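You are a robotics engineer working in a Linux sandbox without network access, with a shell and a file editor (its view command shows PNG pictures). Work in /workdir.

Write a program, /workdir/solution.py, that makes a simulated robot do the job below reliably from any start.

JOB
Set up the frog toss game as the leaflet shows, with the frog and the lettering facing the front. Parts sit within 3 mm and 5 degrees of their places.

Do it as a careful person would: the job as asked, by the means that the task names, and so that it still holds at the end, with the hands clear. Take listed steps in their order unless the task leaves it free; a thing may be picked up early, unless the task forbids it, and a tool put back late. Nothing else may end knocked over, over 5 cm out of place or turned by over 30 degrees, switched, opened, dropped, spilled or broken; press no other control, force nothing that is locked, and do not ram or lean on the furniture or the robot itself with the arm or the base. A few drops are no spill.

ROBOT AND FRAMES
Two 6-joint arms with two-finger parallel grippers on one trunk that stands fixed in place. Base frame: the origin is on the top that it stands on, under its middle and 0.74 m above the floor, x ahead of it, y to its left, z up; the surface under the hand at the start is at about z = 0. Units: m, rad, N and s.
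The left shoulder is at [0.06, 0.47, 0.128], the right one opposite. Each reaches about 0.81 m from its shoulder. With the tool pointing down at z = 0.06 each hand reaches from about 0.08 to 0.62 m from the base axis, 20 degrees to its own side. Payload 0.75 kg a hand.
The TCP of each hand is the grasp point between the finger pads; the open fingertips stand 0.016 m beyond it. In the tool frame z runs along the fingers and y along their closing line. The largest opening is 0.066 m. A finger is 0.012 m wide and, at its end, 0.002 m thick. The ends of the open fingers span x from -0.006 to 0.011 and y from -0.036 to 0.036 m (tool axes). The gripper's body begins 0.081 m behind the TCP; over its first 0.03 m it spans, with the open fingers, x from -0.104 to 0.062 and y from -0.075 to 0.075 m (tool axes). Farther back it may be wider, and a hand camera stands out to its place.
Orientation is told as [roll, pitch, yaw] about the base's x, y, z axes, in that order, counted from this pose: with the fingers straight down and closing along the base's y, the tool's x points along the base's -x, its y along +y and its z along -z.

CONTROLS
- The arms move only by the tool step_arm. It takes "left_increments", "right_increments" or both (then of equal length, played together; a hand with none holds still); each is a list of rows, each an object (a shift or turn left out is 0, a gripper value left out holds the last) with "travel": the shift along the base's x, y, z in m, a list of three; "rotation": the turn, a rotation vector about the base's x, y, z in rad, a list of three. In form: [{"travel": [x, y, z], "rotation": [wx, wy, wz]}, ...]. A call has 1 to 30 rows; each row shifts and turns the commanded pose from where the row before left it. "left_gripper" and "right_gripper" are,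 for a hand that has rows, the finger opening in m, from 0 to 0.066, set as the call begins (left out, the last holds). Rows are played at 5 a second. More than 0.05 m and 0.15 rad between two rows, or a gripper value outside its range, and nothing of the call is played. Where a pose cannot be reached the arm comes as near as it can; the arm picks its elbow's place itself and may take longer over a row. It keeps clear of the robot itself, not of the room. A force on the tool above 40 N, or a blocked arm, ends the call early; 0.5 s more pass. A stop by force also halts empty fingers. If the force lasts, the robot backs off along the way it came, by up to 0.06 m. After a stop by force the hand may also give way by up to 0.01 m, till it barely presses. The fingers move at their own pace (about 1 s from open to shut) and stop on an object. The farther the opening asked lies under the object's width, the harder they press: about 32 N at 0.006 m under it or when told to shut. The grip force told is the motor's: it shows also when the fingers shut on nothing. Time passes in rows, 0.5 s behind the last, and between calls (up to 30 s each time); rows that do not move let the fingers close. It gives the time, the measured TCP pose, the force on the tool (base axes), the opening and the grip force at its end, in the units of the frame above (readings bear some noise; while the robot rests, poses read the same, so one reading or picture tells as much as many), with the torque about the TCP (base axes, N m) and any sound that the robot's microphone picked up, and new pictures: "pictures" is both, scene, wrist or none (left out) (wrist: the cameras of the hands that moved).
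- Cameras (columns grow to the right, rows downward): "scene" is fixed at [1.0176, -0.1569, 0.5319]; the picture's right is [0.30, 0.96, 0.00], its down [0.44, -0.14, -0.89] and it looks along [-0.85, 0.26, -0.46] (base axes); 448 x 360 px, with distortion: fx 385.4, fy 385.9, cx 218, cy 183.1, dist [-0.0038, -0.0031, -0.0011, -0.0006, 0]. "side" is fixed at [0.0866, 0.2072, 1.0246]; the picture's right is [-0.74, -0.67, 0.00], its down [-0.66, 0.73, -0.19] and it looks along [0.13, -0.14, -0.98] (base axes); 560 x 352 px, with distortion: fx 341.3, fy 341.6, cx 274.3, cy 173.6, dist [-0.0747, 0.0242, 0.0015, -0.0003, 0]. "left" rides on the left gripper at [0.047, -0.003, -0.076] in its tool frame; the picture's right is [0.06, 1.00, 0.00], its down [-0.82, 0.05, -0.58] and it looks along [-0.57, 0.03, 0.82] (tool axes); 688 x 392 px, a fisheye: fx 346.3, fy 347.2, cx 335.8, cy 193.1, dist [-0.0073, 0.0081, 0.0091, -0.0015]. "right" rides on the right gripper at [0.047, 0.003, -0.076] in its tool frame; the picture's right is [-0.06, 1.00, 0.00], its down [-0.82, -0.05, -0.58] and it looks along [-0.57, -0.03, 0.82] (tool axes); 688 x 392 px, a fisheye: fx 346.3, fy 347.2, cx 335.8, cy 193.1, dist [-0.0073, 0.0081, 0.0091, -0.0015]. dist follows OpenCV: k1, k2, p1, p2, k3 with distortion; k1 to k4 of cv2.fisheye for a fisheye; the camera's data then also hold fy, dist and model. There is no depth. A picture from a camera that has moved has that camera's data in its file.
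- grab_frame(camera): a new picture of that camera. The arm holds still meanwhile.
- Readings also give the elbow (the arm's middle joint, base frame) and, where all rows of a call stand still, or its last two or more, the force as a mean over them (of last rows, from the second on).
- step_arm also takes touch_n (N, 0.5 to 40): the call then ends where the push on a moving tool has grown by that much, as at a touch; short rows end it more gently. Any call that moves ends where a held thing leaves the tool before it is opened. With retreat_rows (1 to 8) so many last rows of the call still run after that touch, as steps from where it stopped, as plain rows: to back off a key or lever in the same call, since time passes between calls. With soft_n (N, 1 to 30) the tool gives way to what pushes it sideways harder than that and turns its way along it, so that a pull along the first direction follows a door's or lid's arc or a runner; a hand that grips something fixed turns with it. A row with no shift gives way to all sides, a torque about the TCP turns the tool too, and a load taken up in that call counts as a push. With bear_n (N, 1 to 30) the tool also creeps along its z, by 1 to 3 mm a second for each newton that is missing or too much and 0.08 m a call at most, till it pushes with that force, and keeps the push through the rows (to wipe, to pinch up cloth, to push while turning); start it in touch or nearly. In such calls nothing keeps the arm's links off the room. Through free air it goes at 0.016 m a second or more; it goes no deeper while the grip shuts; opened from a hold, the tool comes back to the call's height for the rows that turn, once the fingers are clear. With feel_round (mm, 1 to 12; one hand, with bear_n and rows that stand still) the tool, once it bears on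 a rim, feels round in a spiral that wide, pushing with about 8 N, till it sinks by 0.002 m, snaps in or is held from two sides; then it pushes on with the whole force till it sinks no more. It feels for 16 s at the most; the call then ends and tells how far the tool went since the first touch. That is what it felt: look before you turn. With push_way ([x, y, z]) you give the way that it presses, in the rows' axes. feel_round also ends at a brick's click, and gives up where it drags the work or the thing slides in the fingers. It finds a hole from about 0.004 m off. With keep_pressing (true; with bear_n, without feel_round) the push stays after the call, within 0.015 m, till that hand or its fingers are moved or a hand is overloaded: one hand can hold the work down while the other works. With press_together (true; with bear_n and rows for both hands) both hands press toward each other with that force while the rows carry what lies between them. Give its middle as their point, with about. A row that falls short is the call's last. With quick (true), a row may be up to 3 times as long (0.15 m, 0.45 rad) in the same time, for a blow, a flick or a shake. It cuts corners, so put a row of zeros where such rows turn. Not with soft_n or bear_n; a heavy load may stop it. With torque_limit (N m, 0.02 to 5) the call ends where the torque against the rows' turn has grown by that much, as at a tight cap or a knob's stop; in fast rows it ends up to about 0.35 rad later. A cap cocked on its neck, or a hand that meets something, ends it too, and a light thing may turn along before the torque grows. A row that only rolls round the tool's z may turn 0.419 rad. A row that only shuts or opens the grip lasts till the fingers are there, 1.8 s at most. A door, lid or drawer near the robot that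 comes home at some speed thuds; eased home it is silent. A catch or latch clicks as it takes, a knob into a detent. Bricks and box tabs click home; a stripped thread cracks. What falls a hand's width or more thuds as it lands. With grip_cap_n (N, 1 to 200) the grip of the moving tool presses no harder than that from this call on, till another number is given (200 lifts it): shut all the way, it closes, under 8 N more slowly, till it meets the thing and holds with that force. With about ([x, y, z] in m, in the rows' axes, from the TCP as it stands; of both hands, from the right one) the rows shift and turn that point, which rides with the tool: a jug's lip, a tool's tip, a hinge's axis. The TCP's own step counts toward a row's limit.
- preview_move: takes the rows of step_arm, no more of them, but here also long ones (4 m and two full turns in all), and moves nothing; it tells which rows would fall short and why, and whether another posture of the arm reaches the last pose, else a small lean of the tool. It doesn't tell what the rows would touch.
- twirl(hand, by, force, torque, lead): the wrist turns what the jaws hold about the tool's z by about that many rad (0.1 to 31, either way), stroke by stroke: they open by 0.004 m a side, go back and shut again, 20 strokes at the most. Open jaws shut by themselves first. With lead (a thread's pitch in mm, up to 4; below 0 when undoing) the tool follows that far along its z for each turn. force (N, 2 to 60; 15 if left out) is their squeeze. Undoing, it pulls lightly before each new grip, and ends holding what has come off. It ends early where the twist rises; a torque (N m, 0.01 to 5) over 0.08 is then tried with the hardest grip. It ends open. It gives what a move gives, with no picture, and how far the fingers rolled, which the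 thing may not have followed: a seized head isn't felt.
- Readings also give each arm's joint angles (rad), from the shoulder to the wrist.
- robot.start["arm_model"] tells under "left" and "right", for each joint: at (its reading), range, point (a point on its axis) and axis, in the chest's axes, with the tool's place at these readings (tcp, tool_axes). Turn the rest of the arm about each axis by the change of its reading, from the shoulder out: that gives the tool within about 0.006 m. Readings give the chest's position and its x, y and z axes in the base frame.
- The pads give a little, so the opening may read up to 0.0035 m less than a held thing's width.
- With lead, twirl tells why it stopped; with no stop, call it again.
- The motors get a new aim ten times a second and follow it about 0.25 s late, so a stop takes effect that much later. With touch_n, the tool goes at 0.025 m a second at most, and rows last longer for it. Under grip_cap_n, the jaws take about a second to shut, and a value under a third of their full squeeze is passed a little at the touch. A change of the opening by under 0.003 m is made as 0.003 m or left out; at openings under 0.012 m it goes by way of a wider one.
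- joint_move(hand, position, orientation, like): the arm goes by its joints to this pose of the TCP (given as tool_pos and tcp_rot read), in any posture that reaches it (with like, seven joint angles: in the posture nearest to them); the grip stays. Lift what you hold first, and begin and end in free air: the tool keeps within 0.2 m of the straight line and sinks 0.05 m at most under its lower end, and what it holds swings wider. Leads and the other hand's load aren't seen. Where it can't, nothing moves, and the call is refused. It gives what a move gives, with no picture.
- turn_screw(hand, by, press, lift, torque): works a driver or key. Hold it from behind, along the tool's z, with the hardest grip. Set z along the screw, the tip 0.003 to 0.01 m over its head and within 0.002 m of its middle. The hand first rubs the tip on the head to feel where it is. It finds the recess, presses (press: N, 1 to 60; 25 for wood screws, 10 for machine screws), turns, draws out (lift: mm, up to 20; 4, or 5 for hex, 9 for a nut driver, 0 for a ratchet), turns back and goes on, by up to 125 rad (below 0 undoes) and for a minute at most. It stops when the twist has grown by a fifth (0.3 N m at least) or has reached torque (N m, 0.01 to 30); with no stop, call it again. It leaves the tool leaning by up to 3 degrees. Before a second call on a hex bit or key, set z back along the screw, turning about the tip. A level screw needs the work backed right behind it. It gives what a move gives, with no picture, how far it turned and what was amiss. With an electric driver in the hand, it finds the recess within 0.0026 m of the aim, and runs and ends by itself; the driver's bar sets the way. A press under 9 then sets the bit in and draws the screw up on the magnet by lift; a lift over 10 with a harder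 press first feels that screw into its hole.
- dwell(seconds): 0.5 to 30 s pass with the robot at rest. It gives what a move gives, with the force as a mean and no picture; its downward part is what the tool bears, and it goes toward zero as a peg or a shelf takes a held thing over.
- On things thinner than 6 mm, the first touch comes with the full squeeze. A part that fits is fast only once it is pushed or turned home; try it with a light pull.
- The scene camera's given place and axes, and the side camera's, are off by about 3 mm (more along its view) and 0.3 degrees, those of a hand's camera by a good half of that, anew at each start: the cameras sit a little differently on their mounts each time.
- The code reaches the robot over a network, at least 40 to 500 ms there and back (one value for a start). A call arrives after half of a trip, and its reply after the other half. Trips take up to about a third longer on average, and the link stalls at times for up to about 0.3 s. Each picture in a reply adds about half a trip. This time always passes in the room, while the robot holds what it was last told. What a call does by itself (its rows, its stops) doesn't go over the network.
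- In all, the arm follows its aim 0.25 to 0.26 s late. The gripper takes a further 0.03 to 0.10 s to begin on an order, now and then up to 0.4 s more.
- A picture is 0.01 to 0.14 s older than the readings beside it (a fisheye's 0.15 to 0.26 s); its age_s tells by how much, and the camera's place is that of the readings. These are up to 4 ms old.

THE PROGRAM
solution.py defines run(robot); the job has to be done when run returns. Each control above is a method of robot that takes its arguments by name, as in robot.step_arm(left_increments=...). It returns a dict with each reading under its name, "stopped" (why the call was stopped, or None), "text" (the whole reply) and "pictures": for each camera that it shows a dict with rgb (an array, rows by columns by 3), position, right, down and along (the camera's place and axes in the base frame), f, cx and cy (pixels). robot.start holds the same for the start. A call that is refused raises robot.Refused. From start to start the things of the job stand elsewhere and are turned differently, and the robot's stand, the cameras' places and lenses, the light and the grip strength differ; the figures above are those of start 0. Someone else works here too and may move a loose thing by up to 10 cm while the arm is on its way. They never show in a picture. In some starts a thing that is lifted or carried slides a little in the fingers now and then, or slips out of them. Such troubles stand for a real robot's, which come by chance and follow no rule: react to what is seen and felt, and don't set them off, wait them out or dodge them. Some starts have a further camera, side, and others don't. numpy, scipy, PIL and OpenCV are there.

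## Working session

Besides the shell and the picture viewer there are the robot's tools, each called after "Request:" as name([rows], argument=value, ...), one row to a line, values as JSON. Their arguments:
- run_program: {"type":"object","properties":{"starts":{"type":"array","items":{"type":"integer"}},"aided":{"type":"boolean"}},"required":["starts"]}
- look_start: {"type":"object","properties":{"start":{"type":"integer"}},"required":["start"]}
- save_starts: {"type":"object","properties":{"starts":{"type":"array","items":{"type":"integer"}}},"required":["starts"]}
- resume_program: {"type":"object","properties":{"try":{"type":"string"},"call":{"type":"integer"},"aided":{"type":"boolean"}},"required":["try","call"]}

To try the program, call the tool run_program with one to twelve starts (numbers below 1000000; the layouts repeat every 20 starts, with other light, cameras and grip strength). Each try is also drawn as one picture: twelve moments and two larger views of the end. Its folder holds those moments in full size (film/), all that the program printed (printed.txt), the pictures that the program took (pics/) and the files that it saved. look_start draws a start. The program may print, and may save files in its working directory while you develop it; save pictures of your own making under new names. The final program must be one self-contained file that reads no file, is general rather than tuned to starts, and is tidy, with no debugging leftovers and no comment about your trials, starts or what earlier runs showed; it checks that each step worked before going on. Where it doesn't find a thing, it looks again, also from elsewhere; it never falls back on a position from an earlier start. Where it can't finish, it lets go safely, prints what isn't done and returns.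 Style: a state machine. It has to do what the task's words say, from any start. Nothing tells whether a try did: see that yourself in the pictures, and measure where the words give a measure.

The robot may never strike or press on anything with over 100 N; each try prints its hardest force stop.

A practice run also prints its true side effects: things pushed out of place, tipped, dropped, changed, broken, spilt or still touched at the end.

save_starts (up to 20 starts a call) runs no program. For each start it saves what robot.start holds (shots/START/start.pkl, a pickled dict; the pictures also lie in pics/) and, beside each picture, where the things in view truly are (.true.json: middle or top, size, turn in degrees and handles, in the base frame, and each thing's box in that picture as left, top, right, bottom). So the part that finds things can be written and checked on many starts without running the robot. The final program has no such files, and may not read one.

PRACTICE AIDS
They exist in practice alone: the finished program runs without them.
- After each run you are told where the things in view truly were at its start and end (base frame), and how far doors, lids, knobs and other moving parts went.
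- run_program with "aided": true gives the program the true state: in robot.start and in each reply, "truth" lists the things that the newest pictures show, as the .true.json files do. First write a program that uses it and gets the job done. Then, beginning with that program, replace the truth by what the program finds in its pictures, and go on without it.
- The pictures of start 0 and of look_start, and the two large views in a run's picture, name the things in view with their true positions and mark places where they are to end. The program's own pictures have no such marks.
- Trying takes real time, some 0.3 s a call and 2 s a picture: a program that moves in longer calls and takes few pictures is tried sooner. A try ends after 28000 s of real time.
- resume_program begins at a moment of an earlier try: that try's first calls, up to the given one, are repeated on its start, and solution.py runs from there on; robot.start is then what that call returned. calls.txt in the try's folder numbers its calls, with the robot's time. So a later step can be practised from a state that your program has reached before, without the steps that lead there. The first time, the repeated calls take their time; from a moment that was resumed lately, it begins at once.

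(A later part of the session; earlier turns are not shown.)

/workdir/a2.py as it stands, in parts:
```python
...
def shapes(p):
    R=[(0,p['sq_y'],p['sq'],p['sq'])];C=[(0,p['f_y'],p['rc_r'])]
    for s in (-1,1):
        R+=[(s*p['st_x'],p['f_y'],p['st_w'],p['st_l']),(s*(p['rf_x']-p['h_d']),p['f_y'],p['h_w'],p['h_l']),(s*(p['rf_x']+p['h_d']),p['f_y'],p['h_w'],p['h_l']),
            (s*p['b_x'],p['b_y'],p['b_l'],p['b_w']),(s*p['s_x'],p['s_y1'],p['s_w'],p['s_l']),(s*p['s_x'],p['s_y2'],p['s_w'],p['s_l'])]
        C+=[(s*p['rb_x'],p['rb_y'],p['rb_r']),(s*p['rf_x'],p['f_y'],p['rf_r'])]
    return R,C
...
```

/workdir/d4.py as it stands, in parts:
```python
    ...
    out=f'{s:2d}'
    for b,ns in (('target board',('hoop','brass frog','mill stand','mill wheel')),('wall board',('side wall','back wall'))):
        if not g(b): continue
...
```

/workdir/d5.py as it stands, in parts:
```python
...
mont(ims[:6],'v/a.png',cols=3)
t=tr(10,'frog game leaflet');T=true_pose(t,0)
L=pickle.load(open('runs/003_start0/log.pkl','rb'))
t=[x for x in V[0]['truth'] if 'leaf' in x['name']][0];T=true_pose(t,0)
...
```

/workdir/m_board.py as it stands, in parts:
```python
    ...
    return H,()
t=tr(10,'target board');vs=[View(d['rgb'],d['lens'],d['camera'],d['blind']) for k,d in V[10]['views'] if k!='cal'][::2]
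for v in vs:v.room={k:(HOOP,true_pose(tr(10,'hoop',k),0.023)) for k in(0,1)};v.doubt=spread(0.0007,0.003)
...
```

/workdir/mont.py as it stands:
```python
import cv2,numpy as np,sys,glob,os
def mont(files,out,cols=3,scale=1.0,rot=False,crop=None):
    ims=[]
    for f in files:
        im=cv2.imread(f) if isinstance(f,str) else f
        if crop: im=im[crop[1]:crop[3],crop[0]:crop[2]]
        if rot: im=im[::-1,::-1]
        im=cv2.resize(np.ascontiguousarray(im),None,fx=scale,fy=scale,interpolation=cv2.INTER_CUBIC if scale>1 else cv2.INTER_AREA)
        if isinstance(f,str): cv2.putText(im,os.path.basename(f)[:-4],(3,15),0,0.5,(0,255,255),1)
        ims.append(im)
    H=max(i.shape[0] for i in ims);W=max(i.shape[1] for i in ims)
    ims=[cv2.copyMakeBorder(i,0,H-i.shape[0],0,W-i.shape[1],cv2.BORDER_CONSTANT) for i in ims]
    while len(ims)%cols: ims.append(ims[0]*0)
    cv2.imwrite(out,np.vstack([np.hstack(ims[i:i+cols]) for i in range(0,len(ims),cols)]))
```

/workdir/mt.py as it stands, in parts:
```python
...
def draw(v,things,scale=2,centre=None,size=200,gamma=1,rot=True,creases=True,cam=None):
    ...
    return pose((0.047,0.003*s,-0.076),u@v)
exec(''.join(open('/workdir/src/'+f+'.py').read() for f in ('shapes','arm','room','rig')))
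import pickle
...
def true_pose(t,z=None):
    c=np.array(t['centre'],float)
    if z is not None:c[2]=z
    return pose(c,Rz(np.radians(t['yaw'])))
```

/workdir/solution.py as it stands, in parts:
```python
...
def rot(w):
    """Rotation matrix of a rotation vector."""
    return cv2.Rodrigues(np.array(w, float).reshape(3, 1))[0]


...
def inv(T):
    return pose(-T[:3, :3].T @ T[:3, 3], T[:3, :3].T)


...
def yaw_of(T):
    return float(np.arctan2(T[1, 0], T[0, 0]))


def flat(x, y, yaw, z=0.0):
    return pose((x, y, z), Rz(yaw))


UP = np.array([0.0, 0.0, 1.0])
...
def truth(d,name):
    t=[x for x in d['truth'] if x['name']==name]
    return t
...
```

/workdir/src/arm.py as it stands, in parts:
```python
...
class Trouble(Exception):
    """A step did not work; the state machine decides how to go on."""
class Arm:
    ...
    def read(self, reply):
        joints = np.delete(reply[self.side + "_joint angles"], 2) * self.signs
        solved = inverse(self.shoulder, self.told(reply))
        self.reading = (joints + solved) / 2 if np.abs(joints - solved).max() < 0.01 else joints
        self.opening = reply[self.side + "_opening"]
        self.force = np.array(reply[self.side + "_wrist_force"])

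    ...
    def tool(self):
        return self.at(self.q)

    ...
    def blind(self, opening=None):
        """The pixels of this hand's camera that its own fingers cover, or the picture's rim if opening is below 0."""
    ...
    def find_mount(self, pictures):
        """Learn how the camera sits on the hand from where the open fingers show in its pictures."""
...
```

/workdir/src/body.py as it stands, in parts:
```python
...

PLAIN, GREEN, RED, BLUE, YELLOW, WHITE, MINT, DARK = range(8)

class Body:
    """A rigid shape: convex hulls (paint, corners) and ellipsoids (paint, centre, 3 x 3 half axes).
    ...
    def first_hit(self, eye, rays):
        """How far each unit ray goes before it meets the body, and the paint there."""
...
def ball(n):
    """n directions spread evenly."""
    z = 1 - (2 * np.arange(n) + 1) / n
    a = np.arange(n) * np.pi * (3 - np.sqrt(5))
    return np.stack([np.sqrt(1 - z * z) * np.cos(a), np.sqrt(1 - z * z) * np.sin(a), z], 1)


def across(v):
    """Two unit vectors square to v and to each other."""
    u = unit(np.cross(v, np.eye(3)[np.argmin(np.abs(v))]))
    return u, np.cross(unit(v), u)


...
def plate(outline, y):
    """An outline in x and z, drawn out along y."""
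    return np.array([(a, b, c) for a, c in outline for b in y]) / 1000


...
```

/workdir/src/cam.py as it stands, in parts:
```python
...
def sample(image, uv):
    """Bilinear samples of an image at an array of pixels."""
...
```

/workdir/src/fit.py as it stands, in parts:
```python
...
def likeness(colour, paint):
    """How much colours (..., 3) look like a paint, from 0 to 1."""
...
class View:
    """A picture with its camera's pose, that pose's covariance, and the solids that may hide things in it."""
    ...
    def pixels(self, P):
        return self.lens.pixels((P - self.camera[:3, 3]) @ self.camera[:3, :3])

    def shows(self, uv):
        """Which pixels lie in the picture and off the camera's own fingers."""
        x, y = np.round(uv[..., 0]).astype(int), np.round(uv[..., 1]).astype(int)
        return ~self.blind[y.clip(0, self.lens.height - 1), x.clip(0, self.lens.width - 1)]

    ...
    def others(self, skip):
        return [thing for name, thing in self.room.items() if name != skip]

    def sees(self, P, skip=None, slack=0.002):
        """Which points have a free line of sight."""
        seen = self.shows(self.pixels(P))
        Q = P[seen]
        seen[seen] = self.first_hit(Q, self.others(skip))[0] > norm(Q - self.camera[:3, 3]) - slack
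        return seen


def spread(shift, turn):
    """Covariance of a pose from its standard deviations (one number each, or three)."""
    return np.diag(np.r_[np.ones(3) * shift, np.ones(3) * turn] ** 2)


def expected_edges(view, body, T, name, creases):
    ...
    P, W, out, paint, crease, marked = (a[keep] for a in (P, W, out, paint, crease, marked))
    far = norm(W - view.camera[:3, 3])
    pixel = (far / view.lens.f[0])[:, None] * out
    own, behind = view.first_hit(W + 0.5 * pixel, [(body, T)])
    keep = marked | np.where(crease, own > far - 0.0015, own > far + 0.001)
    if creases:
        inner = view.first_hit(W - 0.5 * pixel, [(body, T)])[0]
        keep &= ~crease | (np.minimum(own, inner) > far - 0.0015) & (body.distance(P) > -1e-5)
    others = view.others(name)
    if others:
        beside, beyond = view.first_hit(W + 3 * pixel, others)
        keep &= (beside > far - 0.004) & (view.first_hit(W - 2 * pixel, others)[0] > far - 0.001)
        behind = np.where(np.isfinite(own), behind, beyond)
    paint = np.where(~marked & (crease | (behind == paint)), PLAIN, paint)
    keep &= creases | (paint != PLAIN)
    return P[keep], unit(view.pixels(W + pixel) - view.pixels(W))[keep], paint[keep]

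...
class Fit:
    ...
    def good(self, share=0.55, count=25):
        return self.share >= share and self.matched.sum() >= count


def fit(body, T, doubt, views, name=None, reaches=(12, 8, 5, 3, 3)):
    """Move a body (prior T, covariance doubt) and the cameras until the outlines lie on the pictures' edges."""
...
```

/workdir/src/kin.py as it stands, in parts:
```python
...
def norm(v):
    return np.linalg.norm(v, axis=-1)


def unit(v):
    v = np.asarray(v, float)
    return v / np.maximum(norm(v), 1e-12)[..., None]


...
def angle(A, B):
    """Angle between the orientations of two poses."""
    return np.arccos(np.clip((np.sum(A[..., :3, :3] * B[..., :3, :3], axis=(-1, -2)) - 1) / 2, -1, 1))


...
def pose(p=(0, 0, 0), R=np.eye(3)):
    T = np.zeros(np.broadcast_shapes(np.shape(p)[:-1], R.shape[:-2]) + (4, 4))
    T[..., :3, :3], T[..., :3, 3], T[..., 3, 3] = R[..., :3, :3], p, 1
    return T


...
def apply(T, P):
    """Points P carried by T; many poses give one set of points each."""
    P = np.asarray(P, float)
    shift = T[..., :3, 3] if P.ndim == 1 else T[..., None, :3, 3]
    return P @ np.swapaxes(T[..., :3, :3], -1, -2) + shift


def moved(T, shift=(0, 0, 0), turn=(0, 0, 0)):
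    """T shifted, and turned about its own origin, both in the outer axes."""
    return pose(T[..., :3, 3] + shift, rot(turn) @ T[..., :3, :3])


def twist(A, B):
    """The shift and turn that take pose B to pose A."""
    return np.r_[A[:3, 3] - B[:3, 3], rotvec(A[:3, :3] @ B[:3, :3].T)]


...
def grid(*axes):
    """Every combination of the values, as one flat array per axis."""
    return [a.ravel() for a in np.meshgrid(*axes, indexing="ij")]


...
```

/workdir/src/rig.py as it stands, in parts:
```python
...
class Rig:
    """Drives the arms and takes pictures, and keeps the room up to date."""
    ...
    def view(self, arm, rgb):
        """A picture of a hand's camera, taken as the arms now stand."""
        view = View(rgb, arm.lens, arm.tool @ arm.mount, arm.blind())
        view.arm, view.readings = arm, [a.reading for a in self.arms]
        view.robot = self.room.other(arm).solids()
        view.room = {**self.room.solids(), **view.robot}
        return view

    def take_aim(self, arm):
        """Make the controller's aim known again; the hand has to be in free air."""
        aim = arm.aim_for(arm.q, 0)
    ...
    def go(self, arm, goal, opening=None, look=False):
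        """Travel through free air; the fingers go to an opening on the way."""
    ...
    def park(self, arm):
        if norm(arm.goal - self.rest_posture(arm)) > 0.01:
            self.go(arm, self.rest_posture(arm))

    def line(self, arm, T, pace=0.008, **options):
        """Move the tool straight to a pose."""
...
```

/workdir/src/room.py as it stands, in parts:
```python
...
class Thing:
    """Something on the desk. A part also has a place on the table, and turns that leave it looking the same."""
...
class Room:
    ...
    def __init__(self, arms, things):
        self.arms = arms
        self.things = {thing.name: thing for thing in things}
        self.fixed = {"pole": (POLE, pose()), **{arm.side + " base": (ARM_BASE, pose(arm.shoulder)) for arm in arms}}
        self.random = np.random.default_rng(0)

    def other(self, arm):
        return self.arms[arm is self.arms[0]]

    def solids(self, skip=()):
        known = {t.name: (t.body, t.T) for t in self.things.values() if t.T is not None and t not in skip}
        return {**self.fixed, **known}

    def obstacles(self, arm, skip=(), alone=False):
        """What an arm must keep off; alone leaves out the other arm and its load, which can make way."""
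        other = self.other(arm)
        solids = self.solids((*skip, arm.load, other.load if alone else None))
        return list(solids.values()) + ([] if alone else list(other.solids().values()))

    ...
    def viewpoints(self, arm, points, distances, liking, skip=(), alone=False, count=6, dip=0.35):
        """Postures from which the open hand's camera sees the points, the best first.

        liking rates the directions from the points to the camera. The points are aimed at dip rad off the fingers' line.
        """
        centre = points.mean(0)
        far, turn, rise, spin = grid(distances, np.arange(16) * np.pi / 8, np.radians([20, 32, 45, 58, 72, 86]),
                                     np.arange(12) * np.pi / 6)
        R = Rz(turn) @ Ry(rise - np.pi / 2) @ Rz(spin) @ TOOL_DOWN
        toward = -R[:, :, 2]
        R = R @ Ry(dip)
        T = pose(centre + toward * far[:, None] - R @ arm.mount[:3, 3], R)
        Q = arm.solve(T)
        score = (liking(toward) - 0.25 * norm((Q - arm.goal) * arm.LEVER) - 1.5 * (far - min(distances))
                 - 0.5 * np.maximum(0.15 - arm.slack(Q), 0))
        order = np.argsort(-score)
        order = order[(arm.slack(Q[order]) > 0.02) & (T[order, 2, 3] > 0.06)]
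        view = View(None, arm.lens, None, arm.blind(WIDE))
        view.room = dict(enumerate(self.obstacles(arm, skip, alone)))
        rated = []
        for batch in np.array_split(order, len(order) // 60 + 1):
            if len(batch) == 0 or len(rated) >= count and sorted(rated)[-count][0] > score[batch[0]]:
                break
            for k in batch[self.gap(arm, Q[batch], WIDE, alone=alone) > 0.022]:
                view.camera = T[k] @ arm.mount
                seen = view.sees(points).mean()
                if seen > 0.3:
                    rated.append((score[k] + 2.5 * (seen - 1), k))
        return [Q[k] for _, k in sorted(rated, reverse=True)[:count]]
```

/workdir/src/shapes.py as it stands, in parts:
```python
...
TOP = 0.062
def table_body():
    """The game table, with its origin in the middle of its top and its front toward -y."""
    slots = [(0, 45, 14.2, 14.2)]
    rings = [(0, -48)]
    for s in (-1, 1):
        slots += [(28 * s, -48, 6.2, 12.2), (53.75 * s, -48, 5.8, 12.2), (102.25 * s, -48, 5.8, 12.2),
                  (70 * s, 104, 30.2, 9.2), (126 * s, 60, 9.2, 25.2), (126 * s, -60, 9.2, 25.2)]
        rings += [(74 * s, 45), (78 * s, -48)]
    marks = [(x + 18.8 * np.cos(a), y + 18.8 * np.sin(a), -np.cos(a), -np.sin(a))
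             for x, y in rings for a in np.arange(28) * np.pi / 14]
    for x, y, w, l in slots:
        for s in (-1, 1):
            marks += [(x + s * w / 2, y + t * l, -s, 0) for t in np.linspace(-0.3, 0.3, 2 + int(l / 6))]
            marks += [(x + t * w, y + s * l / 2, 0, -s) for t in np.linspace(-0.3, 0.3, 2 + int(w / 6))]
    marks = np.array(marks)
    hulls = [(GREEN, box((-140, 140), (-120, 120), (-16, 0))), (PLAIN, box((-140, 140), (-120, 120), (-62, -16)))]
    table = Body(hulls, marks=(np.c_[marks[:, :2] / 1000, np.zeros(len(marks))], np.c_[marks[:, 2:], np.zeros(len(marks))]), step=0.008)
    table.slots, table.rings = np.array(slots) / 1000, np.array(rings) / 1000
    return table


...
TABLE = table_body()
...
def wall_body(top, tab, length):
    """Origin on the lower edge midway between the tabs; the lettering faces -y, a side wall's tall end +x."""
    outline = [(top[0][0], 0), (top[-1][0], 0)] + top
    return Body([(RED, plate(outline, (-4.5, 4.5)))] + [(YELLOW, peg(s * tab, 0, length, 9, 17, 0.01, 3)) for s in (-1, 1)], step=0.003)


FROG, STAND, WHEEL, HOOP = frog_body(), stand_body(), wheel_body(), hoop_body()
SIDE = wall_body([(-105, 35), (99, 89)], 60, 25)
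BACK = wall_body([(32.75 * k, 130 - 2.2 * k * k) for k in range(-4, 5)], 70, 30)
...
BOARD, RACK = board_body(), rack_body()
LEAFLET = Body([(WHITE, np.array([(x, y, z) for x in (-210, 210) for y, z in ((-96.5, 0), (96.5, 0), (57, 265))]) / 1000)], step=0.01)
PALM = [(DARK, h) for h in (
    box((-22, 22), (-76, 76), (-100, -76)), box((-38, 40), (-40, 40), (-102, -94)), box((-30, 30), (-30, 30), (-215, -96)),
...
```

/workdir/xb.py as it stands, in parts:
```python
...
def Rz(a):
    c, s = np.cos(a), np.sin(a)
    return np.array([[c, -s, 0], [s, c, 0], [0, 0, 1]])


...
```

View /workdir/start0/pics/000_scene.png

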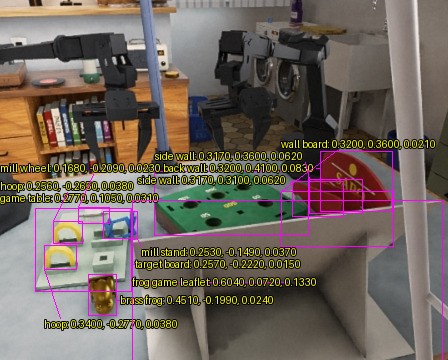

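```bash
cd /workdir && cat > src/search.py <<'EOF'


# ---------------------------------------------------------------- searching pictures for shapes

class Patch:
    """Part of a view, redrawn round a point: how much each pixel speaks for a paint, and how far one sees there."""

    def __init__(self, view, centre, radius, pixel, paint, skip):
        eye = view.camera[:3, 3]
        self.size = n = int(2 * radius / pixel)
        along = unit(centre - eye)
        u, w = across(along)
        b, a = grid(*[(np.arange(2 * n) + 0.5 - n) * pixel / 2] * 2)
        P = (centre + a[:, None] * u + b[:, None] * w).reshape(2 * n, 2 * n, 3)
        uv = view.pixels(P)
        evidence = (likeness(sample(view.rgb, uv), paint) - 0.4) * view.shows(uv)
        self.evidence = cv2.resize(evidence.astype(np.float32), (n, n), interpolation=cv2.INTER_AREA).ravel()
        P = cv2.resize(P, (n, n), interpolation=cv2.INTER_AREA).reshape(-1, 3)
        far, paints = view.first_hit(P, view.others(skip))
        self.evidence[cv2.dilate(np.uint8(paints == paint).reshape(n, n), np.ones((3, 3))).ravel() > 0] = 0
        self.depth = np.float32(far * (unit(P - eye) @ along) + 0.004)
        axes = np.array([u, w, along])
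        axes[:2] = axes[:2] * norm(centre - eye) / pixel + along * n / 2
        self.projection = np.c_[axes, -axes @ eye]

    def scores(self, points, T):
        """For each pose: the evidence in the pixels that the points cover."""
        n, points = self.size, np.c_[points, np.ones(len(points))].T.astype(np.float32)
        scores = []
        for some in np.array_split(T, len(T) * points.shape[1] // 200000 + 1):
            x, y, depth = ((self.projection @ some).astype(np.float32) @ points).transpose(1, 0, 2)
            depth = np.maximum(depth, 1e-3)
            x, y = x / depth, y / depth
            inside = (x >= 0) & (x < n) & (y >= 0) & (y < n)
            pixel = (y.astype(np.int32) * n + x.astype(np.int32)) * inside
            pixel *= depth < self.depth[pixel]
            covered = np.zeros((len(some), n * n), np.float32)
            covered.ravel()[pixel + np.arange(len(some))[:, None] * n * n] = 1
            scores.append(covered[:, 1:] @ self.evidence[1:])
        return np.concatenate(scores)


def search(layers, seeds, sway, views, pixel, skip=(), twins=(np.eye(4),), count=6, breadth=1200):
    """Climb from seed poses to the distinct poses where the layers (paint, points) best cover their paints.

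    sway is the size of the first random steps: three shifts and three turns about the layers' middle.
    """
    random = np.random.default_rng(0)
    points = np.vstack([P for _, P in layers])
    middle = points.mean(0)
    reach = norm(points - middle).max()
    centres = apply(seeds, middle)
    radius = reach + norm(centres - centres.mean(0)).max() + 3 * max(sway[:3])
    patches = [(Patch(view, centres.mean(0), radius, pixel, paint, skip), P - middle) for view in views for paint, P in layers]

    def rate(T):
        return sum(patch.scores(P, T) for patch, P in patches)

    T = seeds @ pose(middle)
    score = rate(T)
    for scale, lines in zip(0.75 ** np.arange(9), np.geomspace(breadth // 8, 2 * count, 9).astype(int)):
        keep = distinct(T, np.argsort(-score), lines, twins, 0.35 * reach, 0.35)
        T, score = T[keep], score[keep]
        steps = random.normal(size=(len(T), int(breadth * scale / len(T)) + 1, 6)) * sway * scale
        steps *= random.uniform(0.2, 1, steps.shape[:2] + (1,))
        tries = moved(np.repeat(T, steps.shape[1], 0), *np.hsplit(steps.reshape(-1, 6), 2))
        rated = rate(tries).reshape(len(T), -1)
        best = np.arange(len(T)) * rated.shape[1] + rated.argmax(1)
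        T = np.where((rated.max(1) > score)[:, None, None], tries[best], T)
        score = np.maximum(score, rated.max(1))
    keep = distinct(T, np.argsort(-score), count, twins, 0.35 * reach, 0.35)
    return T[keep] @ pose(-middle), score[keep] * pixel ** 2 / len(views)


def distinct(T, order, count, twins, shift, turn):
    """The first poses in an order that differ from all earlier ones by more than a shift or a turn."""
    keep, left = [], np.asarray(order)
    while len(left) and len(keep) < count:
        keep.append(left[0])
        turned = np.min([angle(T[left], T[left[0]] @ twin) for twin in twins], axis=0)
        left = left[(norm(T[left, :3, 3] - T[left[0], :3, 3]) > shift) | (turned > turn)]
    return keep


def spots(view, paint, height, skip=()):
    """Patches of a paint that nothing known explains, laid on a level over the desk: (area, middle), largest first."""
    step = 0.003
    x, y = np.arange(0.0, 0.72, step), np.arange(-0.56, 0.56, step)
    P = np.stack([*grid(x, y), np.full(len(x) * len(y), height)], 1)
    uv = view.pixels(P)
    mask = (likeness(sample(view.rgb, uv), paint) > 0.5) & view.shows(uv)
    known = [thing for name, thing in view.room.items() if name not in skip]
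    for nudge in np.array([(1, 1, 0), (1, -1, 0), (-1, 1, 0), (-1, -1, 0)]) * 0.004:
        hit = view.first_hit(P[mask] + nudge, known)[1]
        mask[mask] = (hit != paint) & (hit != PRINT) & (hit != DARK)
    mask = mask.reshape(len(x), len(y)).astype(np.uint8)
    count, labels = cv2.connectedComponents(cv2.dilate(mask, np.ones((3, 3))))
    labels = (labels * mask).ravel()
    slant = np.abs(unit(view.camera[:3, 3] - P)[:, 2]) * step ** 2
    found = [(slant[labels == k].sum(), P[labels == k].mean(0)) for k in np.flatnonzero(np.bincount(labels) > 5) if k]
    return sorted(found, key=lambda spot: -spot[0])
EOF
python - <<'EOF'
import re
s=open('/workdir/src/body.py').read()
s=s.replace("PLAIN, GREEN, RED, BLUE, YELLOW, WHITE, MINT, DARK = range(8)","PLAIN, GREEN, RED, BLUE, YELLOW, WHITE, MINT, DARK, PRINT = range(9)")
open('/workdir/src/body.py','w').write(s)
s=open('/workdir/src/fit.py').read()
s=s.replace("return [thing for name, thing in self.room.items() if name != skip]","return [thing for name, thing in self.room.items() if name not in skip]")
s=s.replace("def sees(self, P, skip=None, slack=0.002)","def sees(self, P, skip=(), slack=0.002)")
s=s.replace("others = view.others(name)","others = view.others([name])")
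open('/workdir/src/fit.py','w').write(s)
s=open('/workdir/src/shapes.py').read()
s=s.replace("""    table.slots, table.rings = np.array(slots) / 1000, np.array(rings) / 1000
""","""    x, y = grid(np.arange(-138, 140, 4), np.arange(-118, 120, 4))
    top = np.stack([x, y, 0 * x], 1)
    table.cloth = top[norm(top[:, None, :2] - rings).min(1) > 20] / 1000
""")
s=s.replace("LEAFLET = Body([(WHITE,","LEAFLET = Body([(PRINT,")
open('/workdir/src/shapes.py','w').write(s)
s=open('/workdir/mt.py').read()
s=s.replace("('shapes','arm','room','rig')","('shapes','search','arm','room','rig')")
open('/workdir/mt.py','w').write(s)
EOF
cat > t_table.py <<'EOF'
from mt import *
import time
def alltruth(s):
    o={}
    for f in glob.glob(f'shots/{s}/pics/*.true.json'):
        for t in json.load(open(f))['things']: o[(t['name'],tuple(t['centre']))]=t
    return list(o.values())
if __name__=='__main__':
  ims=[]
  for s in range(20):
    st=pickle.load(open(f'shots/{s}/start.pkl','rb'))
    G=true_pose([t for t in alltruth(s) if t['name']=='game table'][0],TOP)
    for h in ('left',):
        arm=Arm(h,st);t0=time.time()
        v=View(st['pictures'][h]['rgb'],arm.lens,arm.tool@arm.mount,arm.blind())
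        x,y,a=grid(np.arange(.13,.46,.04),np.arange(-.08,.22,.04),np.arange(24)*np.pi/12)
        seeds=pose(np.stack([x,y,0*x+TOP],1),Rz(a))
        T,sc=search([(GREEN,TABLE.cloth)],seeds,np.array([.02,.02,.012,.06,.06,.12]),[v],0.007)
        t1=time.time();out=[]
        for t in T:
            F=fit(TABLE,t,spread(.02,.1),[v]);out.append(F)
        F=max(out,key=lambda F:F.matched.sum()*F.share)
        print(s,h,(arm.tool[:3,3]*1e3).round(),(sc*1e4).round(),[round(float(F.share),2) for F in out],F.matched,(twist(F.T,G)*1e3).round(),round(t1-t0,1),round(time.time()-t1,1))
        ims.append(draw(v,[(TABLE,F.T)],scale=.6))
  mont(ims,'v/a.png',cols=4)
EOF
python t_table.py
```

```text
0 left [340.  95. 238.] [131. 125. 116. 116.  92.  91.] [0.97, 0.47, 0.4, 0.5, 0.1, 0.11] [176] [ -6. -15.  -2. -52.   5. -18.] 0.5 0.1
1 left [345.  70. 237.] [157. 155. 142. 138. 133. 131.] [0.99, 0.41, 0.39, 0.28, 0.1, 0.17] [179] [ -6.  -0.  -1. -19.  39. -47.] 0.4 0.1
2 left [350.  42. 239.] [80. 79. 70. 67. 54. 53.] [0.99, 0.72, 0.46, 0.36, 0.2, 0.17] [137] [  5.   8.  -5.  36. -12.  -6.] 0.3 0.1
3 left [339.  98. 236.] [161. 155. 142. 135. 132. 128.] [0.99, 0.39, 0.25, 0.32, 0.21, 0.11] [180] [-11.   2.   3. -28.  86.   3.] 0.4 0.1
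4 left [343.  82. 237.] [173. 169. 148. 147. 136. 130.] [0.96, 0.53, 0.24, 0.21, 0.16, 0.08] [247] [  5. -10.  -2. -15. -30.  20.] 0.3 0.1
5 left [314. 162. 265.] [291. 283. 264. 251. 234. 225.] [0.99, 0.46, 0.29, 0.27, 0.16, 0.15] [346] [  4.   6.  -2.  34. -19. -33.] 0.4 0.1
6 left [342.  88. 261.] [86. 85. 76. 70. 58. 52.] [0.99, 0.65, 0.44, 0.37, 0.12, 0.08] [149] [ -7. -11.   2. -57.  30. -18.] 0.3 0.1
7 left [315. 161. 238.] [174. 172. 163. 158. 139. 135.] [0.99, 0.47, 0.23, 0.22, 0.25, 0.37] [214] [ -4.  -2.   2. -18.  29.   6.] 0.4 0.1
8 left [327. 133. 237.] [218. 209. 186. 184. 177. 172.] [0.98, 0.41, 0.26, 0.29, 0.09, 0.1] [168] [-11. -10.   4. -40.  23.   8.] 0.3 0.1
9 left [287.  18. 236.] [109. 103.  97.  96.  72.  70.] [0.99, 0.48, 0.47, 0.44, 0.11, 0.06] [160] [ -1.  -9.  -5. -27.  -3. -30.] 0.4 0.1
10 left [334. 113. 238.] [201. 191. 186. 171. 167. 159.] [0.96, 0.45, 0.39, 0.29, 0.2, 0.09] [259] [ 5.  4. -5. 20. -8. -1.] 0.3 0.1
11 left [346.  71. 236.] [226. 216. 196. 192. 186. 171.] [0.97, 0.45, 0.23, 0.14, 0.12, 0.12] [291] [ -2.   4.  -3.  22.  -3. -50.] 0.4 0.1
12 left [350.  45. 237.] [129. 127. 119. 117. 108. 104.] [0.48, 0.99, 0.27, 0.34, 0.25, 0.16] [163] [-12. -21.  12. -76.  37. -19.] 0.3 0.1
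13 left [350.  49. 236.] [101.  95.  85.  79.  67.  65.] [0.95, 0.57, 0.39, 0.36, 0.36, 0.15] [147] [ -3.   2.   2. -11.  29.  13.] 0.5 0.1
14 left [327. 134. 238.] [180. 178. 158. 156. 155. 142.] [0.97, 0.44, 0.28, 0.35, 0.22, 0.1] [260] [-19.  -6.   3. -39.  69. -46.] 0.3 0.1
15 left [330. 124. 238.] [134. 132. 119. 117.  95.  88.] [0.49, 0.96, 0.41, 0.23, 0.05, 0.19] [170] [  5.  -3.  -4.   1. -26.  -9.] 0.4 0.1
16 left [315. 160. 237.] [185. 177. 167. 156. 141. 141.] [1.0, 0.4, 0.4, 0.31, 0.15, 0.15] [175] [ 4.  4.  2. 12.  4. 49.] 0.4 0.1
17 left [340.  93. 237.] [187. 179. 166. 162. 139. 136.] [0.97, 0.41, 0.18, 0.13, 0.12, 0.09] [239] [-11.  -0.   4. -19.  49. -27.] 0.5 0.1
18 left [332. 119. 237.] [180. 170. 157. 152. 134. 125.] [1.0, 0.41, 0.32, 0.3, 0.07, 0.11] [189] [-1.  5.  4. 19. 25. 75.] 0.3 0.1
19 left [286.  33. 236.] [159. 155. 137. 135. 133. 133.] [0.97, 0.42, 0.17, 0.28, 0.12, 0.15] [176] [ 14.  23.   2.  74.  -8. -65.] 0.5 0.1
```

```bash
cd /workdir
python - <<'EOF'
s=open('/workdir/src/room.py').read()
s=s.replace("""        liking rates the directions from the points to the camera. The points are aimed at dip rad off the fingers' line.
""","""        liking rates the directions toward the camera and the postures. The points lie dip rad off the fingers' line.
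""")
s=s.replace("score = (liking(toward) - 0.25","score = (liking(toward, Q) - 0.25")
open('/workdir/src/room.py','w').write(s)
s=open('/workdir/src/shapes.py').read()
s=s.replace("""PALM = [""","""UNSEEN = Body([(PLAIN, box((130, 600), (-600, 600), (0, 180))),
               (PLAIN, plate([(430, 0), (570, 290), (800, 290), (800, 0)], (-260, 440)))])
PALM = [""")
open('/workdir/src/shapes.py','w').write(s)
s=open('/workdir/src/rig.py').read()
s=s.replace("view.arm, view.readings = arm, [a.reading for a in self.arms]","view.arm, view.reading = arm, arm.reading")
open('/workdir/src/rig.py','w').write(s)
EOF
cat > src/survey.py <<'EOF'


# ---------------------------------------------------------------- calibrating the arms on the game table

class Calibration:
    """Finds the offsets of the joints' readings, and the table's place, from pictures of the table."""

    PICTURES = 6

    def __init__(self, rig):
        self.rig, self.table = rig, rig.room.things["game table"]
        self.sightings, self.places = [], []
        self.mounts = {}

    def run(self):
        rig = self.rig
        first = {arm: rig.robot.start["pictures"][arm.side]["rgb"] for arm in rig.arms}
        for arm in rig.arms:
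            arm.find_mount([first[arm]])
            self.mounts[arm] = arm.mount
        self.add(rig.view(rig.arms[0], first[rig.arms[0]]))
        for arm in rig.arms:
            rig.take_aim(arm)
        for arm in rig.arms:
            rig.park(rig.room.other(arm))
            self.look_round(arm)

    def look_round(self, arm):
        """Take pictures of the table from postures that differ as much as they can."""
        pictures, used = [], [arm.q]

        def liking(toward, Q):
            novelty = norm((Q[:, None] - used) * [2, 1.5, 1.5, 1, 1, 0.5]).min(1)
            return 0.6 * np.minimum(novelty, 2) + 0.8 * np.minimum(toward[:, 2], 0.8)

        for _ in range(2 * self.PICTURES):
            T = flat(0.3, 0.05, 0, TOP) if self.table.T is None else self.table.T
            points = apply(T, TABLE.cloth[::53] + 0.003 * UP)
            for q in self.rig.room.viewpoints(arm, points, (0.26, 0.32), liking, hidden_by_fixed=False, count=1):
                view = self.rig.go(arm, q, look=True)
                pictures.append(view.rgb)
                used.append(q)
                self.add(view)
            if sum(s[0] is arm for s in self.sightings) >= self.PICTURES:
                arm.mount = self.mounts[arm]
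                arm.find_mount(pictures)
                self.mounts[arm] = arm.mount
                self.adopt(*self.solve(self.sightings, self.places)[1:])
                return
        raise Trouble(f"the {arm.side} hand did not get to see the game table")

    def add(self, view):
        view.room, view.doubt = view.robot, spread(1e-5, 1e-5)
        found = search_table(view)
        if found is None:
            return
        view.doubt = spread(0.01, 0.03)
        found = fit(TABLE, found, spread(1e-5, 1e-5), [view], reaches=(3, 3))
        weight = np.linalg.cholesky(np.linalg.inv(found.covariance[6:, 6:] + spread(0.0005, 0.002))).T
        seen = (view.arm, view.reading, inv(found.T) @ found.cameras[0], weight)
        # The table stands where it stood, unless the picture is much better explained by a new place.
        options = [(self.places + [(*found.T[:2, 3], yaw_of(found.T))], 60)] + [(self.places, 0)] * bool(self.places)
        results = []
        for places, price in options:
            sightings = self.sightings + [(*seen, len(places) - 1)]
            cost, changes, places = self.solve(sightings, places)
            results.append((cost + price, sightings, changes, places))
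        _, self.sightings, changes, places = min(results, key=lambda result: result[0])
        self.adopt(changes, places)

    def mount(self, arm, change):
        return pose(change[6:9], rot(change[9:])) @ self.mounts[arm]

    def solve(self, sightings, places):
        """The cost, each arm's joint offsets and mount change, and the table's places that fit the sightings best."""
        arms = self.rig.arms
        scale = np.tile(np.r_[np.full(6, 0.04), np.full(3, 0.0003), np.full(3, 0.003)], 2)

        def split(x):
            return dict(zip(arms, (x[:24] * scale).reshape(2, 12))), x[24:].reshape(-1, 3) / 100

        def misfit(x):
            changes, places = split(x)
            mounts = {arm: self.mount(arm, changes[arm]) for arm in arms}
            return np.concatenate([x[:24]] + [
                weight @ twist(arm.at(reading + changes[arm][:6]) @ mounts[arm], flat(*places[k], TOP) @ camera)
                for arm, reading, camera, weight, k in sightings])

        result = least_squares(misfit, np.r_[np.zeros(24), 100 * np.ravel(places)], method="lm", xtol=1e-5, ftol=1e-5)
        return (2 * result.cost, *split(result.x))

    def adopt(self, changes, places):
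        self.places = list(places)
        self.table.T = flat(*places[-1], TOP)
        for arm, change in changes.items():
            arm.goal = arm.goal + change[:6] - arm.offset
            arm.offset, arm.mount = change[:6], self.mount(arm, change)


def search_table(view):
    """Where a view shows the game table, or None."""
    x, y, yaw = grid(np.arange(0.1, 0.5, 0.04), np.arange(-0.12, 0.26, 0.04), np.arange(24) * np.pi / 12)
    seeds = pose(np.stack([x, y, np.full(len(x), TOP)], 1), Rz(yaw))
    poses, _ = search([(GREEN, TABLE.cloth)], seeds, np.array([0.02, 0.02, 0.012, 0.06, 0.06, 0.12]), [view], 0.007, ["game table"])
    best = max((fit(TABLE, T, spread(0.02, 0.1), [view], "game table") for T in poses), key=lambda f: f.share)
    return best.T if best.good(0.8, 100) else None
EOF
python - <<'EOF'
s=open('/workdir/src/room.py').read()
s=s.replace("view.room = dict(enumerate(self.obstacles(arm, skip, alone)))","view.room = dict(enumerate(s for s in self.obstacles(arm, skip, alone) if s[0] is not UNSEEN))")
s=s.replace("""        self.random = np""","""        self.fixed["unseen"] = UNSEEN, pose()
        self.random = np""")
open('/workdir/src/room.py','w').write(s)
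s=open('/workdir/src/survey.py').read()
s=s.replace(", hidden_by_fixed=False, count=1",", count=1")
open('/workdir/src/survey.py','w').write(s)
s=open('/workdir/src/rig.py').read()
s=s.replace("""        view.room = {**self.room.solids(), **view.robot}
        return view
""","""        return self.furnish(view)

    def furnish(self, view):
        """Tell a view where things are now known to stand."""
        view.room = {**self.room.solids(), **view.robot}
        view.room.pop("unseen", None)
        return view
""")
open('/workdir/src/rig.py','w').write(s)
EOF
cat > src/x_collect.py <<'EOF'


def true_pose(t, z):
    return flat(t["centre"][0], t["centre"][1], np.radians(t["yaw"]), z)


class Spy:
    def __init__(self, robot):
        self.robot, self.start, self.Refused = robot, robot.start, robot.Refused
        self.truth = {}
        self.note(robot.start)

    def note(self, r):
        names = {t["name"] for t in r.get("truth") or []}
        for n in names:
            new = [t for t in r["truth"] if t["name"] == n]
            old = [t for t in self.truth.get(n, []) if all(norm(np.subtract(t["centre"], u["centre"])) > 0.01 for u in new)]
            self.truth[n] = (new + old)[:2 if n in ("hoop", "side wall") else 1]
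        self.time = r.get("time")

    def __getattr__(self, name):
        def call(**k):
            r = getattr(self.robot, name)(**k)
            self.note(r)
            return r
        return call


def run(robot):
    import pickle, time, traceback, copy
    robot = Spy(robot)
    things = [Thing("game table", TABLE)]
    rig = Rig(robot, things)
    log = []
    original = rig.view

    def view(arm, rgb):
        v = original(arm, rgb)
        log.append(dict(tag=rig.tag, rgb=rgb, side=arm.side, camera=v.camera, reading=arm.reading, q=[a.q for a in rig.arms],
                        miss=arm.goal - arm.q, truth=copy.deepcopy(robot.truth), time=robot.time))
        return v
    rig.view = view
    rig.tag = "cal"
    try:
        cal = Calibration(rig)
        cal.run()
        print("time", robot.time, "cpu", time.process_time(), "pictures", len(log), "sightings", len(cal.sightings), "places", len(cal.places),
              "cost", cal.solve(cal.sightings, cal.places)[0])
        print("table error", (1000 * twist(things[0].T, true_pose(robot.truth["game table"][0], TOP))).round(1))
        L, R = rig.arms
        room = rig.room
        top = lambda toward, Q: toward[:, 2]
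        rig.tag = "over"
        for arm, (x, y, z), (a, b) in ((R, (0.27, -0.24, 0.02), (0.14, 0.1)), (R, (0.46, -0.22, 0.02), (0.1, 0.12)), (R, (0.58, 0.05, 0.13), (0.05, 0.15)),
                                       (L, (0.58, 0.12, 0.13), (0.05, 0.15)), (L, (0.32, 0.31, 0.06), (0.13, 0.07))):
            P = np.stack(grid(np.linspace(x - a, x + a, 4), np.linspace(y - b, y + b, 4), [z]), 1)
            liking = top if z < 0.1 else lambda toward, Q: 1.5 * toward @ unit([-1, 0, 0.7])
            for q in room.viewpoints(arm, P, (0.3, 0.36), liking, count=1, alone=True):
                rig.go(arm, q, look=True)
        T = robot.truth
        for name, body in (("target board", BOARD), ("wall board", RACK), ("frog game leaflet", LEAFLET)):
            room.things[name] = Thing(name, body)
            room.things[name].T = true_pose(T[name][0], 0)
        for name, body, z in (("side wall", SIDE, 0.026), ("back wall", BACK, 0.026), ("hoop", HOOP, 0.023)):
            for k, t in enumerate(T[name]):
                thing = room.things[f"{name} {k}"] = Thing(name + str(k), body)
                thing.T = true_pose(t, z)
        for name in ("brass frog", "mill stand", "mill wheel"):
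            thing = room.things[name] = Thing(name, Body([(PLAIN, ball(30) * 0.04)]))
            thing.T = pose(T[name][0]["centre"])
        del room.fixed["unseen"]
        for name, far, n in (("brass frog", (0.16, 0.2), 3), ("mill stand", (0.16, 0.2), 3), ("mill wheel", (0.16, 0.2), 2), ("hoop 0", (0.16, 0.2), 2), ("side wall 0", (0.24, 0.28), 2)):
            thing = room.things[name]
            rig.tag = name
            P = thing.centre + ball(20) * (0.02 if "wall" not in name else 0.07) * [1, 1, 0.4] + [0, 0, 0.005]
            arm = min(rig.arms, key=lambda a: norm(a.shoulder - thing.centre))
            used = []
            for _ in range(n):
                liking = lambda toward, Q: np.minimum(toward[:, 2], 0.7) + (1.2 * np.minimum(norm(toward[:, None] - used).min(1), 1.0) if used else 0)
                for q in room.viewpoints(arm, P, far, liking, skip=[thing], count=1, alone=True):
                    v = rig.go(arm, q, look=True)
                    used.append(unit(v.camera[:3, 3] - thing.centre))
    except Exception:
        traceback.print_exc()
        print(traceback.format_exc())
    print("time", robot.time, "cpu", time.process_time(), "pictures", len(log))
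    pickle.dump(dict(log=log, start={k: v for k, v in robot.start.items()}, offset=[a.offset for a in rig.arms], mount=[a.mount for a in rig.arms], table=things[0].T), open("log.pkl", "wb"))
EOF
cat > build.sh <<'EOF'
#!/bin/bash
# usage: build.sh extra modules...
cd /workdir/src
out=""
for m in kin cam body fit shapes search arm room rig survey "$@"; do out="$out $m.py"; done
cat $out > ../solution.py
python -c "import ast;ast.parse(open('/workdir/solution.py').read())"
EOF
chmod +x build.sh; ./build.sh x_collect; sed -i "s/'room','rig')/'room','rig','survey')/" mt.py; wc solution.py
```

```text
 1423  8606 66029 solution.py  File "<stdin>", line 12
    ""","""        return self.furnish(view)
        ^^^^^^^^^^^^^^^^^^^^^^^^^^^^^^^^^^^^
SyntaxError: invalid syntax. Perhaps you forgot a comma?
```

Request:
run_program(starts=[0], aided=true)

```text
start 0: the program ran to its end; ended at 5 s after 3 calls; force stops 0; side effects: none; picture: runs/011_start0/film.png
truly, at the start (base frame, m): game table middle [0.277, 0.105, 0.031], turned -74.0 degrees; back wall middle [0.32, 0.41, 0.083], turned 0.0 degrees; side wall middle [0.317, 0.36, 0.062], turned 0.0 degrees; side wall middle [0.317, 0.31, 0.062], turned 0.0 degrees; brass frog middle [0.451, -0.199, 0.024], turned 91.0 degrees; hoop middle [0.34, -0.277, 0.038], turned -98.0 degrees; hoop middle [0.256, -0.265, 0.038], turned -98.0 degrees; mill stand middle [0.253, -0.149, 0.037], turned 110.0 degrees; mill wheel middle [0.168, -0.209, 0.023], turned -145.0 degrees; target board middle [0.257, -0.222, 0.015], turned -98.0 degrees; frog game leaflet middle [0.604, 0.072, 0.133], turned -95.0 degrees; wall board middle [0.32, 0.36, 0.021], turned -90.0 degrees
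truly, at the end (base frame, m): game table middle [0.277, 0.105, 0.031], turned -74.0 degrees; back wall middle [0.32, 0.41, 0.083], turned 0.0 degrees; side wall middle [0.317, 0.36, 0.062], turned 0.0 degrees; side wall middle [0.317, 0.31, 0.062], turned 0.0 degrees; brass frog middle [0.451, -0.199, 0.024], turned 91.0 degrees; hoop middle [0.34, -0.277, 0.038], turned -98.0 degrees; hoop middle [0.256, -0.265, 0.038], turned -98.0 degrees; mill stand middle [0.253, -0.149, 0.037], turned 110.0 degrees; mill wheel middle [0.168, -0.209, 0.023], turned -145.0 degrees; frog game leaflet middle [0.604, 0.072, 0.133], turned -95.0 degrees; wall board middle [0.32, 0.36, 0.021], turned -90.0 degrees; target board middle [0.257, -0.222, 0.015], turned -98.0 degrees
Traceback (most recent call last):
  File "solution.py", line 1382, in run
    cal.run()
    ~~~~~~~^^
  File "solution.py", line 1256, in run
    self.look_round(arm)
    ~~~~~~~~~~~~~~~^^^^^
  File "solution.py", line 1269, in look_round
    for q in self.rig.room.viewpoints(arm, points, (0.26, 0.32), liking, hidden_by_fixed=False, count=1):
             ~~~~~~~~~~~~~~~~~~~~~~~~^^^^^^^^^^^^^^^^^^^^^^^^^^^^^^^^^^^^^^^^^^^^^^^^^^^^^^^^^^^^^^^^^^^
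TypeError: Room.viewpoints() got an unexpected keyword argument 'hidden_by_fixed'
Traceback (most recent call last):
  File "solution.py", line 1382, in run
    cal.run()
    ~~~~~~~^^
  File "solution.py", line 1256, in run
    self.look_round(arm)
    ~~~~~~~~~~~~~~~^^^^^
  File "solution.py", line 1269, in look_round
    for q in self.rig.room.viewpoints(arm, points, (0.26, 0.32), liking, hidden_by_fixed=False, count=1):
             ~~~~~~~~~~~~~~~~~~~~~~~~^^^^^^^^^^^^^^^^^^^^^^^^^^^^^^^^^^^^^^^^^^^^^^^^^^^^^^^^^^^^^^^^^^^
TypeError: Room.viewpoints() got an unexpected keyword argument 'hidden_by_fixed'

time 5.0 cpu 1.260123178 pictures 1
```

```bash
cd /workdir && cat > ed.py <<'EOF'
#!/usr/bin/env python
"""usage: ed.py <<< '@@ file\nold\n=>\nnew\n@@ file ...'"""
import sys,re
for block in re.split(r'^@@ ',sys.stdin.read(),flags=re.M)[1:]:
    name,rest=block.split('\n',1)
    old,new=re.split(r'^=>\n',rest,flags=re.M)
    path='/workdir/src/'+name.strip()+'.py' if '.' not in name else '/workdir/'+name.strip()
    s=open(path).read()
    if s.count(old)!=1: old,new=old.rstrip('\n'),new.rstrip('\n')
    if s.count(old)!=1: print('FAILED',name,s.count(old),old[:80]);continue
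    open(path,'w').write(s.replace(old,new))
EOF
chmod +x ed.py
./ed.py <<'EOF'
@@ room
view.room = dict(enumerate(self.obstacles(arm, skip, alone)))
=>
view.room = dict(enumerate(s for s in self.obstacles(arm, skip, alone) if s[0] is not UNSEEN))
@@ room
        self.random = np
=>
        self.fixed["unseen"] = UNSEEN, pose()
        self.random = np
@@ survey
, hidden_by_fixed=False, count=1
=>
, count=1
@@ rig
        view.room = {**self.room.solids(), **view.robot}
        return view
=>
        return self.furnish(view)

    def furnish(self, view):
        """Tell a view where things are now known to stand."""
        view.room = {**self.room.solids(), **view.robot}
        view.room.pop("unseen", None)
        return view
EOF
./build.sh x_collect
```

```text
(no output)
```

Request:
run_program(starts=[0], aided=true)

```text
start 0: the program ran to its end; ended at 166 s after 37 calls; force stops 0; side effects: none; picture: runs/012_start0/film.png
truly, at the start (base frame, m): game table middle [0.277, 0.105, 0.031], turned -74.0 degrees; back wall middle [0.32, 0.41, 0.083], turned 0.0 degrees; side wall middle [0.317, 0.36, 0.062], turned 0.0 degrees; side wall middle [0.317, 0.31, 0.062], turned 0.0 degrees; brass frog middle [0.451, -0.199, 0.024], turned 91.0 degrees; hoop middle [0.34, -0.277, 0.038], turned -98.0 degrees; hoop middle [0.256, -0.265, 0.038], turned -98.0 degrees; mill stand middle [0.253, -0.149, 0.037], turned 110.0 degrees; mill wheel middle [0.168, -0.209, 0.023], turned -145.0 degrees; target board middle [0.257, -0.222, 0.015], turned -98.0 degrees; frog game leaflet middle [0.604, 0.072, 0.133], turned -95.0 degrees; wall board middle [0.32, 0.36, 0.021], turned -90.0 degrees
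truly, at the end (base frame, m): game table middle [0.277, 0.105, 0.031], turned -74.0 degrees; back wall middle [0.32, 0.41, 0.083], turned 0.0 degrees; side wall middle [0.317, 0.36, 0.062], turned 0.0 degrees; side wall middle [0.317, 0.31, 0.062], turned 0.0 degrees; brass frog middle [0.451, -0.199, 0.024], turned 91.0 degrees; hoop middle [0.34, -0.277, 0.038], turned -98.0 degrees; hoop middle [0.256, -0.265, 0.038], turned -98.0 degrees; mill stand middle [0.253, -0.149, 0.037], turned 110.0 degrees; mill wheel middle [0.168, -0.209, 0.023], turned -145.0 degrees; target board middle [0.257, -0.222, 0.015], turned -98.0 degrees; wall board middle [0.32, 0.36, 0.021], turned -90.0 degrees; frog game leaflet middle [0.604, 0.072, 0.133], turned -95.0 degrees
time 94.7 cpu 13.292673097 pictures 13 sightings 12 places 1 cost 42.228069810804065
table error [-4.7  2.7  0.   0.   0.  19.6]
time 165.4 cpu 18.080493946 pictures 30
```

```bash
cd /workdir && cat > show.py <<'EOF'
from mt import *
import sys
D=pickle.load(open(sys.argv[1]+'/log.pkl','rb'))
L=D['log']
a,b=(int(sys.argv[2]),int(sys.argv[3])) if len(sys.argv)>3 else (0,len(L))
sc=float(sys.argv[4]) if len(sys.argv)>4 else .45
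ims=[]
for k,d in list(enumerate(L))[a:b]:
    im=cv2.resize(np.ascontiguousarray(d['rgb'][::-1,::-1,::-1]).astype(np.uint8),None,fx=sc,fy=sc,interpolation=cv2.INTER_AREA)
    cv2.putText(im,f"{k} {d['tag']} {d['side'][0]}",(3,12),0,.45,(0,0,255),1);ims.append(im)
    if len(sys.argv)>5: print(k,d['tag'],d['side'],d['time'],(d['miss']*1e3).round())
mont(ims,'v/a.png',cols=int(1600/(688*sc)))
EOF
python show.py runs/012_start0 0 30 .45 1; cat runs/012_start0/calls.txt | cut -c1-200 | head -20
```

```text
0 cal left 0.0 [0. 0. 0. 0. 0. 0.]
1 cal left 8.5 [-1. -2. -0. -1.  1. -4.]
2 cal left 13.1 [-1. -2. -6.  4.  4. -6.]
3 cal left 26.2 [ 0. -3.  3.  2. -7.  0.]
4 cal left 30.0 [  6.  -7.  -1. -11.  -1.   4.]
5 cal left 37.7 [-2. -1. -1. -1. -3. -5.]
6 cal left 46.8 [-1. -3.  2.  0.  0. -1.]
7 cal right 58.3 [-0. -1. -3.  1.  0. -4.]
8 cal right 62.9 [-3.  2. -4.  2. -1. -6.]
9 cal right 74.5 [ 1. -6. -4.  6.  3. -6.]
10 cal right 80.1 [ 0. -2.  0. -2. -3. -1.]
11 cal right 89.0 [ 2.  3. -8. -2.  6.  2.]
12 cal right 94.7 [-4. -1. -3.  1. -1.  4.]
13 over right 103.4 [-2. -1. -7.  1.  1. -4.]
14 over right 108.1 [ 3.  1. -4.  0.  4.  5.]
15 over right 110.6 [ -1.   5. -13.   5.   6.  -4.]
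16 over left 114.0 [-1. -5.  3.  0. -2. -5.]
17 over left 118.3 [-2. -1. -3.  3.  0.  2.]
18 brass frog right 121.5 [ -3.   5. -16.   1.   9.  -3.]
19 brass frog right 126.3 [ 0.  2. -3.  1. -0.  3.]
20 brass frog right 131.4 [ 0.  3. -6.  1.  1.  2.]
21 mill stand right 134.2 [-3. -5. -0. -1.  1.  2.]
22 mill stand right 140.1 [ 0. -1. -1. -2.  2.  1.]
23 mill stand right 143.4 [ 3.  1. -3. -2.  4.  4.]
24 mill wheel right 147.2 [ 2. -1. -3. -1. -2. -2.]
25 mill wheel right 151.6 [-3. -2.  1.  3.  1. -6.]
26 hoop 0 right 154.7 [-0. -6.  1.  3.  1.  1.]
27 hoop 0 right 158.5 [-1. -5.  0.  1.  2. -0.]
28 side wall 0 left 161.9 [-1.  2. -4. -3.  2. -3.]
29 side wall 0 left 165.4 [-1.  2. -2. -2. -0.  1.]
1 1.4 s joint_move
2 2.3 s joint_move
3 5.0 s step_arm
4 8.5 s step_arm
5 13.1 s step_arm
6 20.1 s step_arm
7 26.2 s step_arm
8 30.0 s step_arm
9 37.7 s step_arm
10 42.8 s step_arm
11 46.8 s step_arm
12 53.9 s step_arm
13 58.3 s step_arm
14 62.9 s step_arm
15 69.2 s step_arm
16 74.5 s step_arm
17 80.1 s step_arm
18 85.2 s step_arm
19 89.0 s step_arm
20 94.7 s step_arm
```

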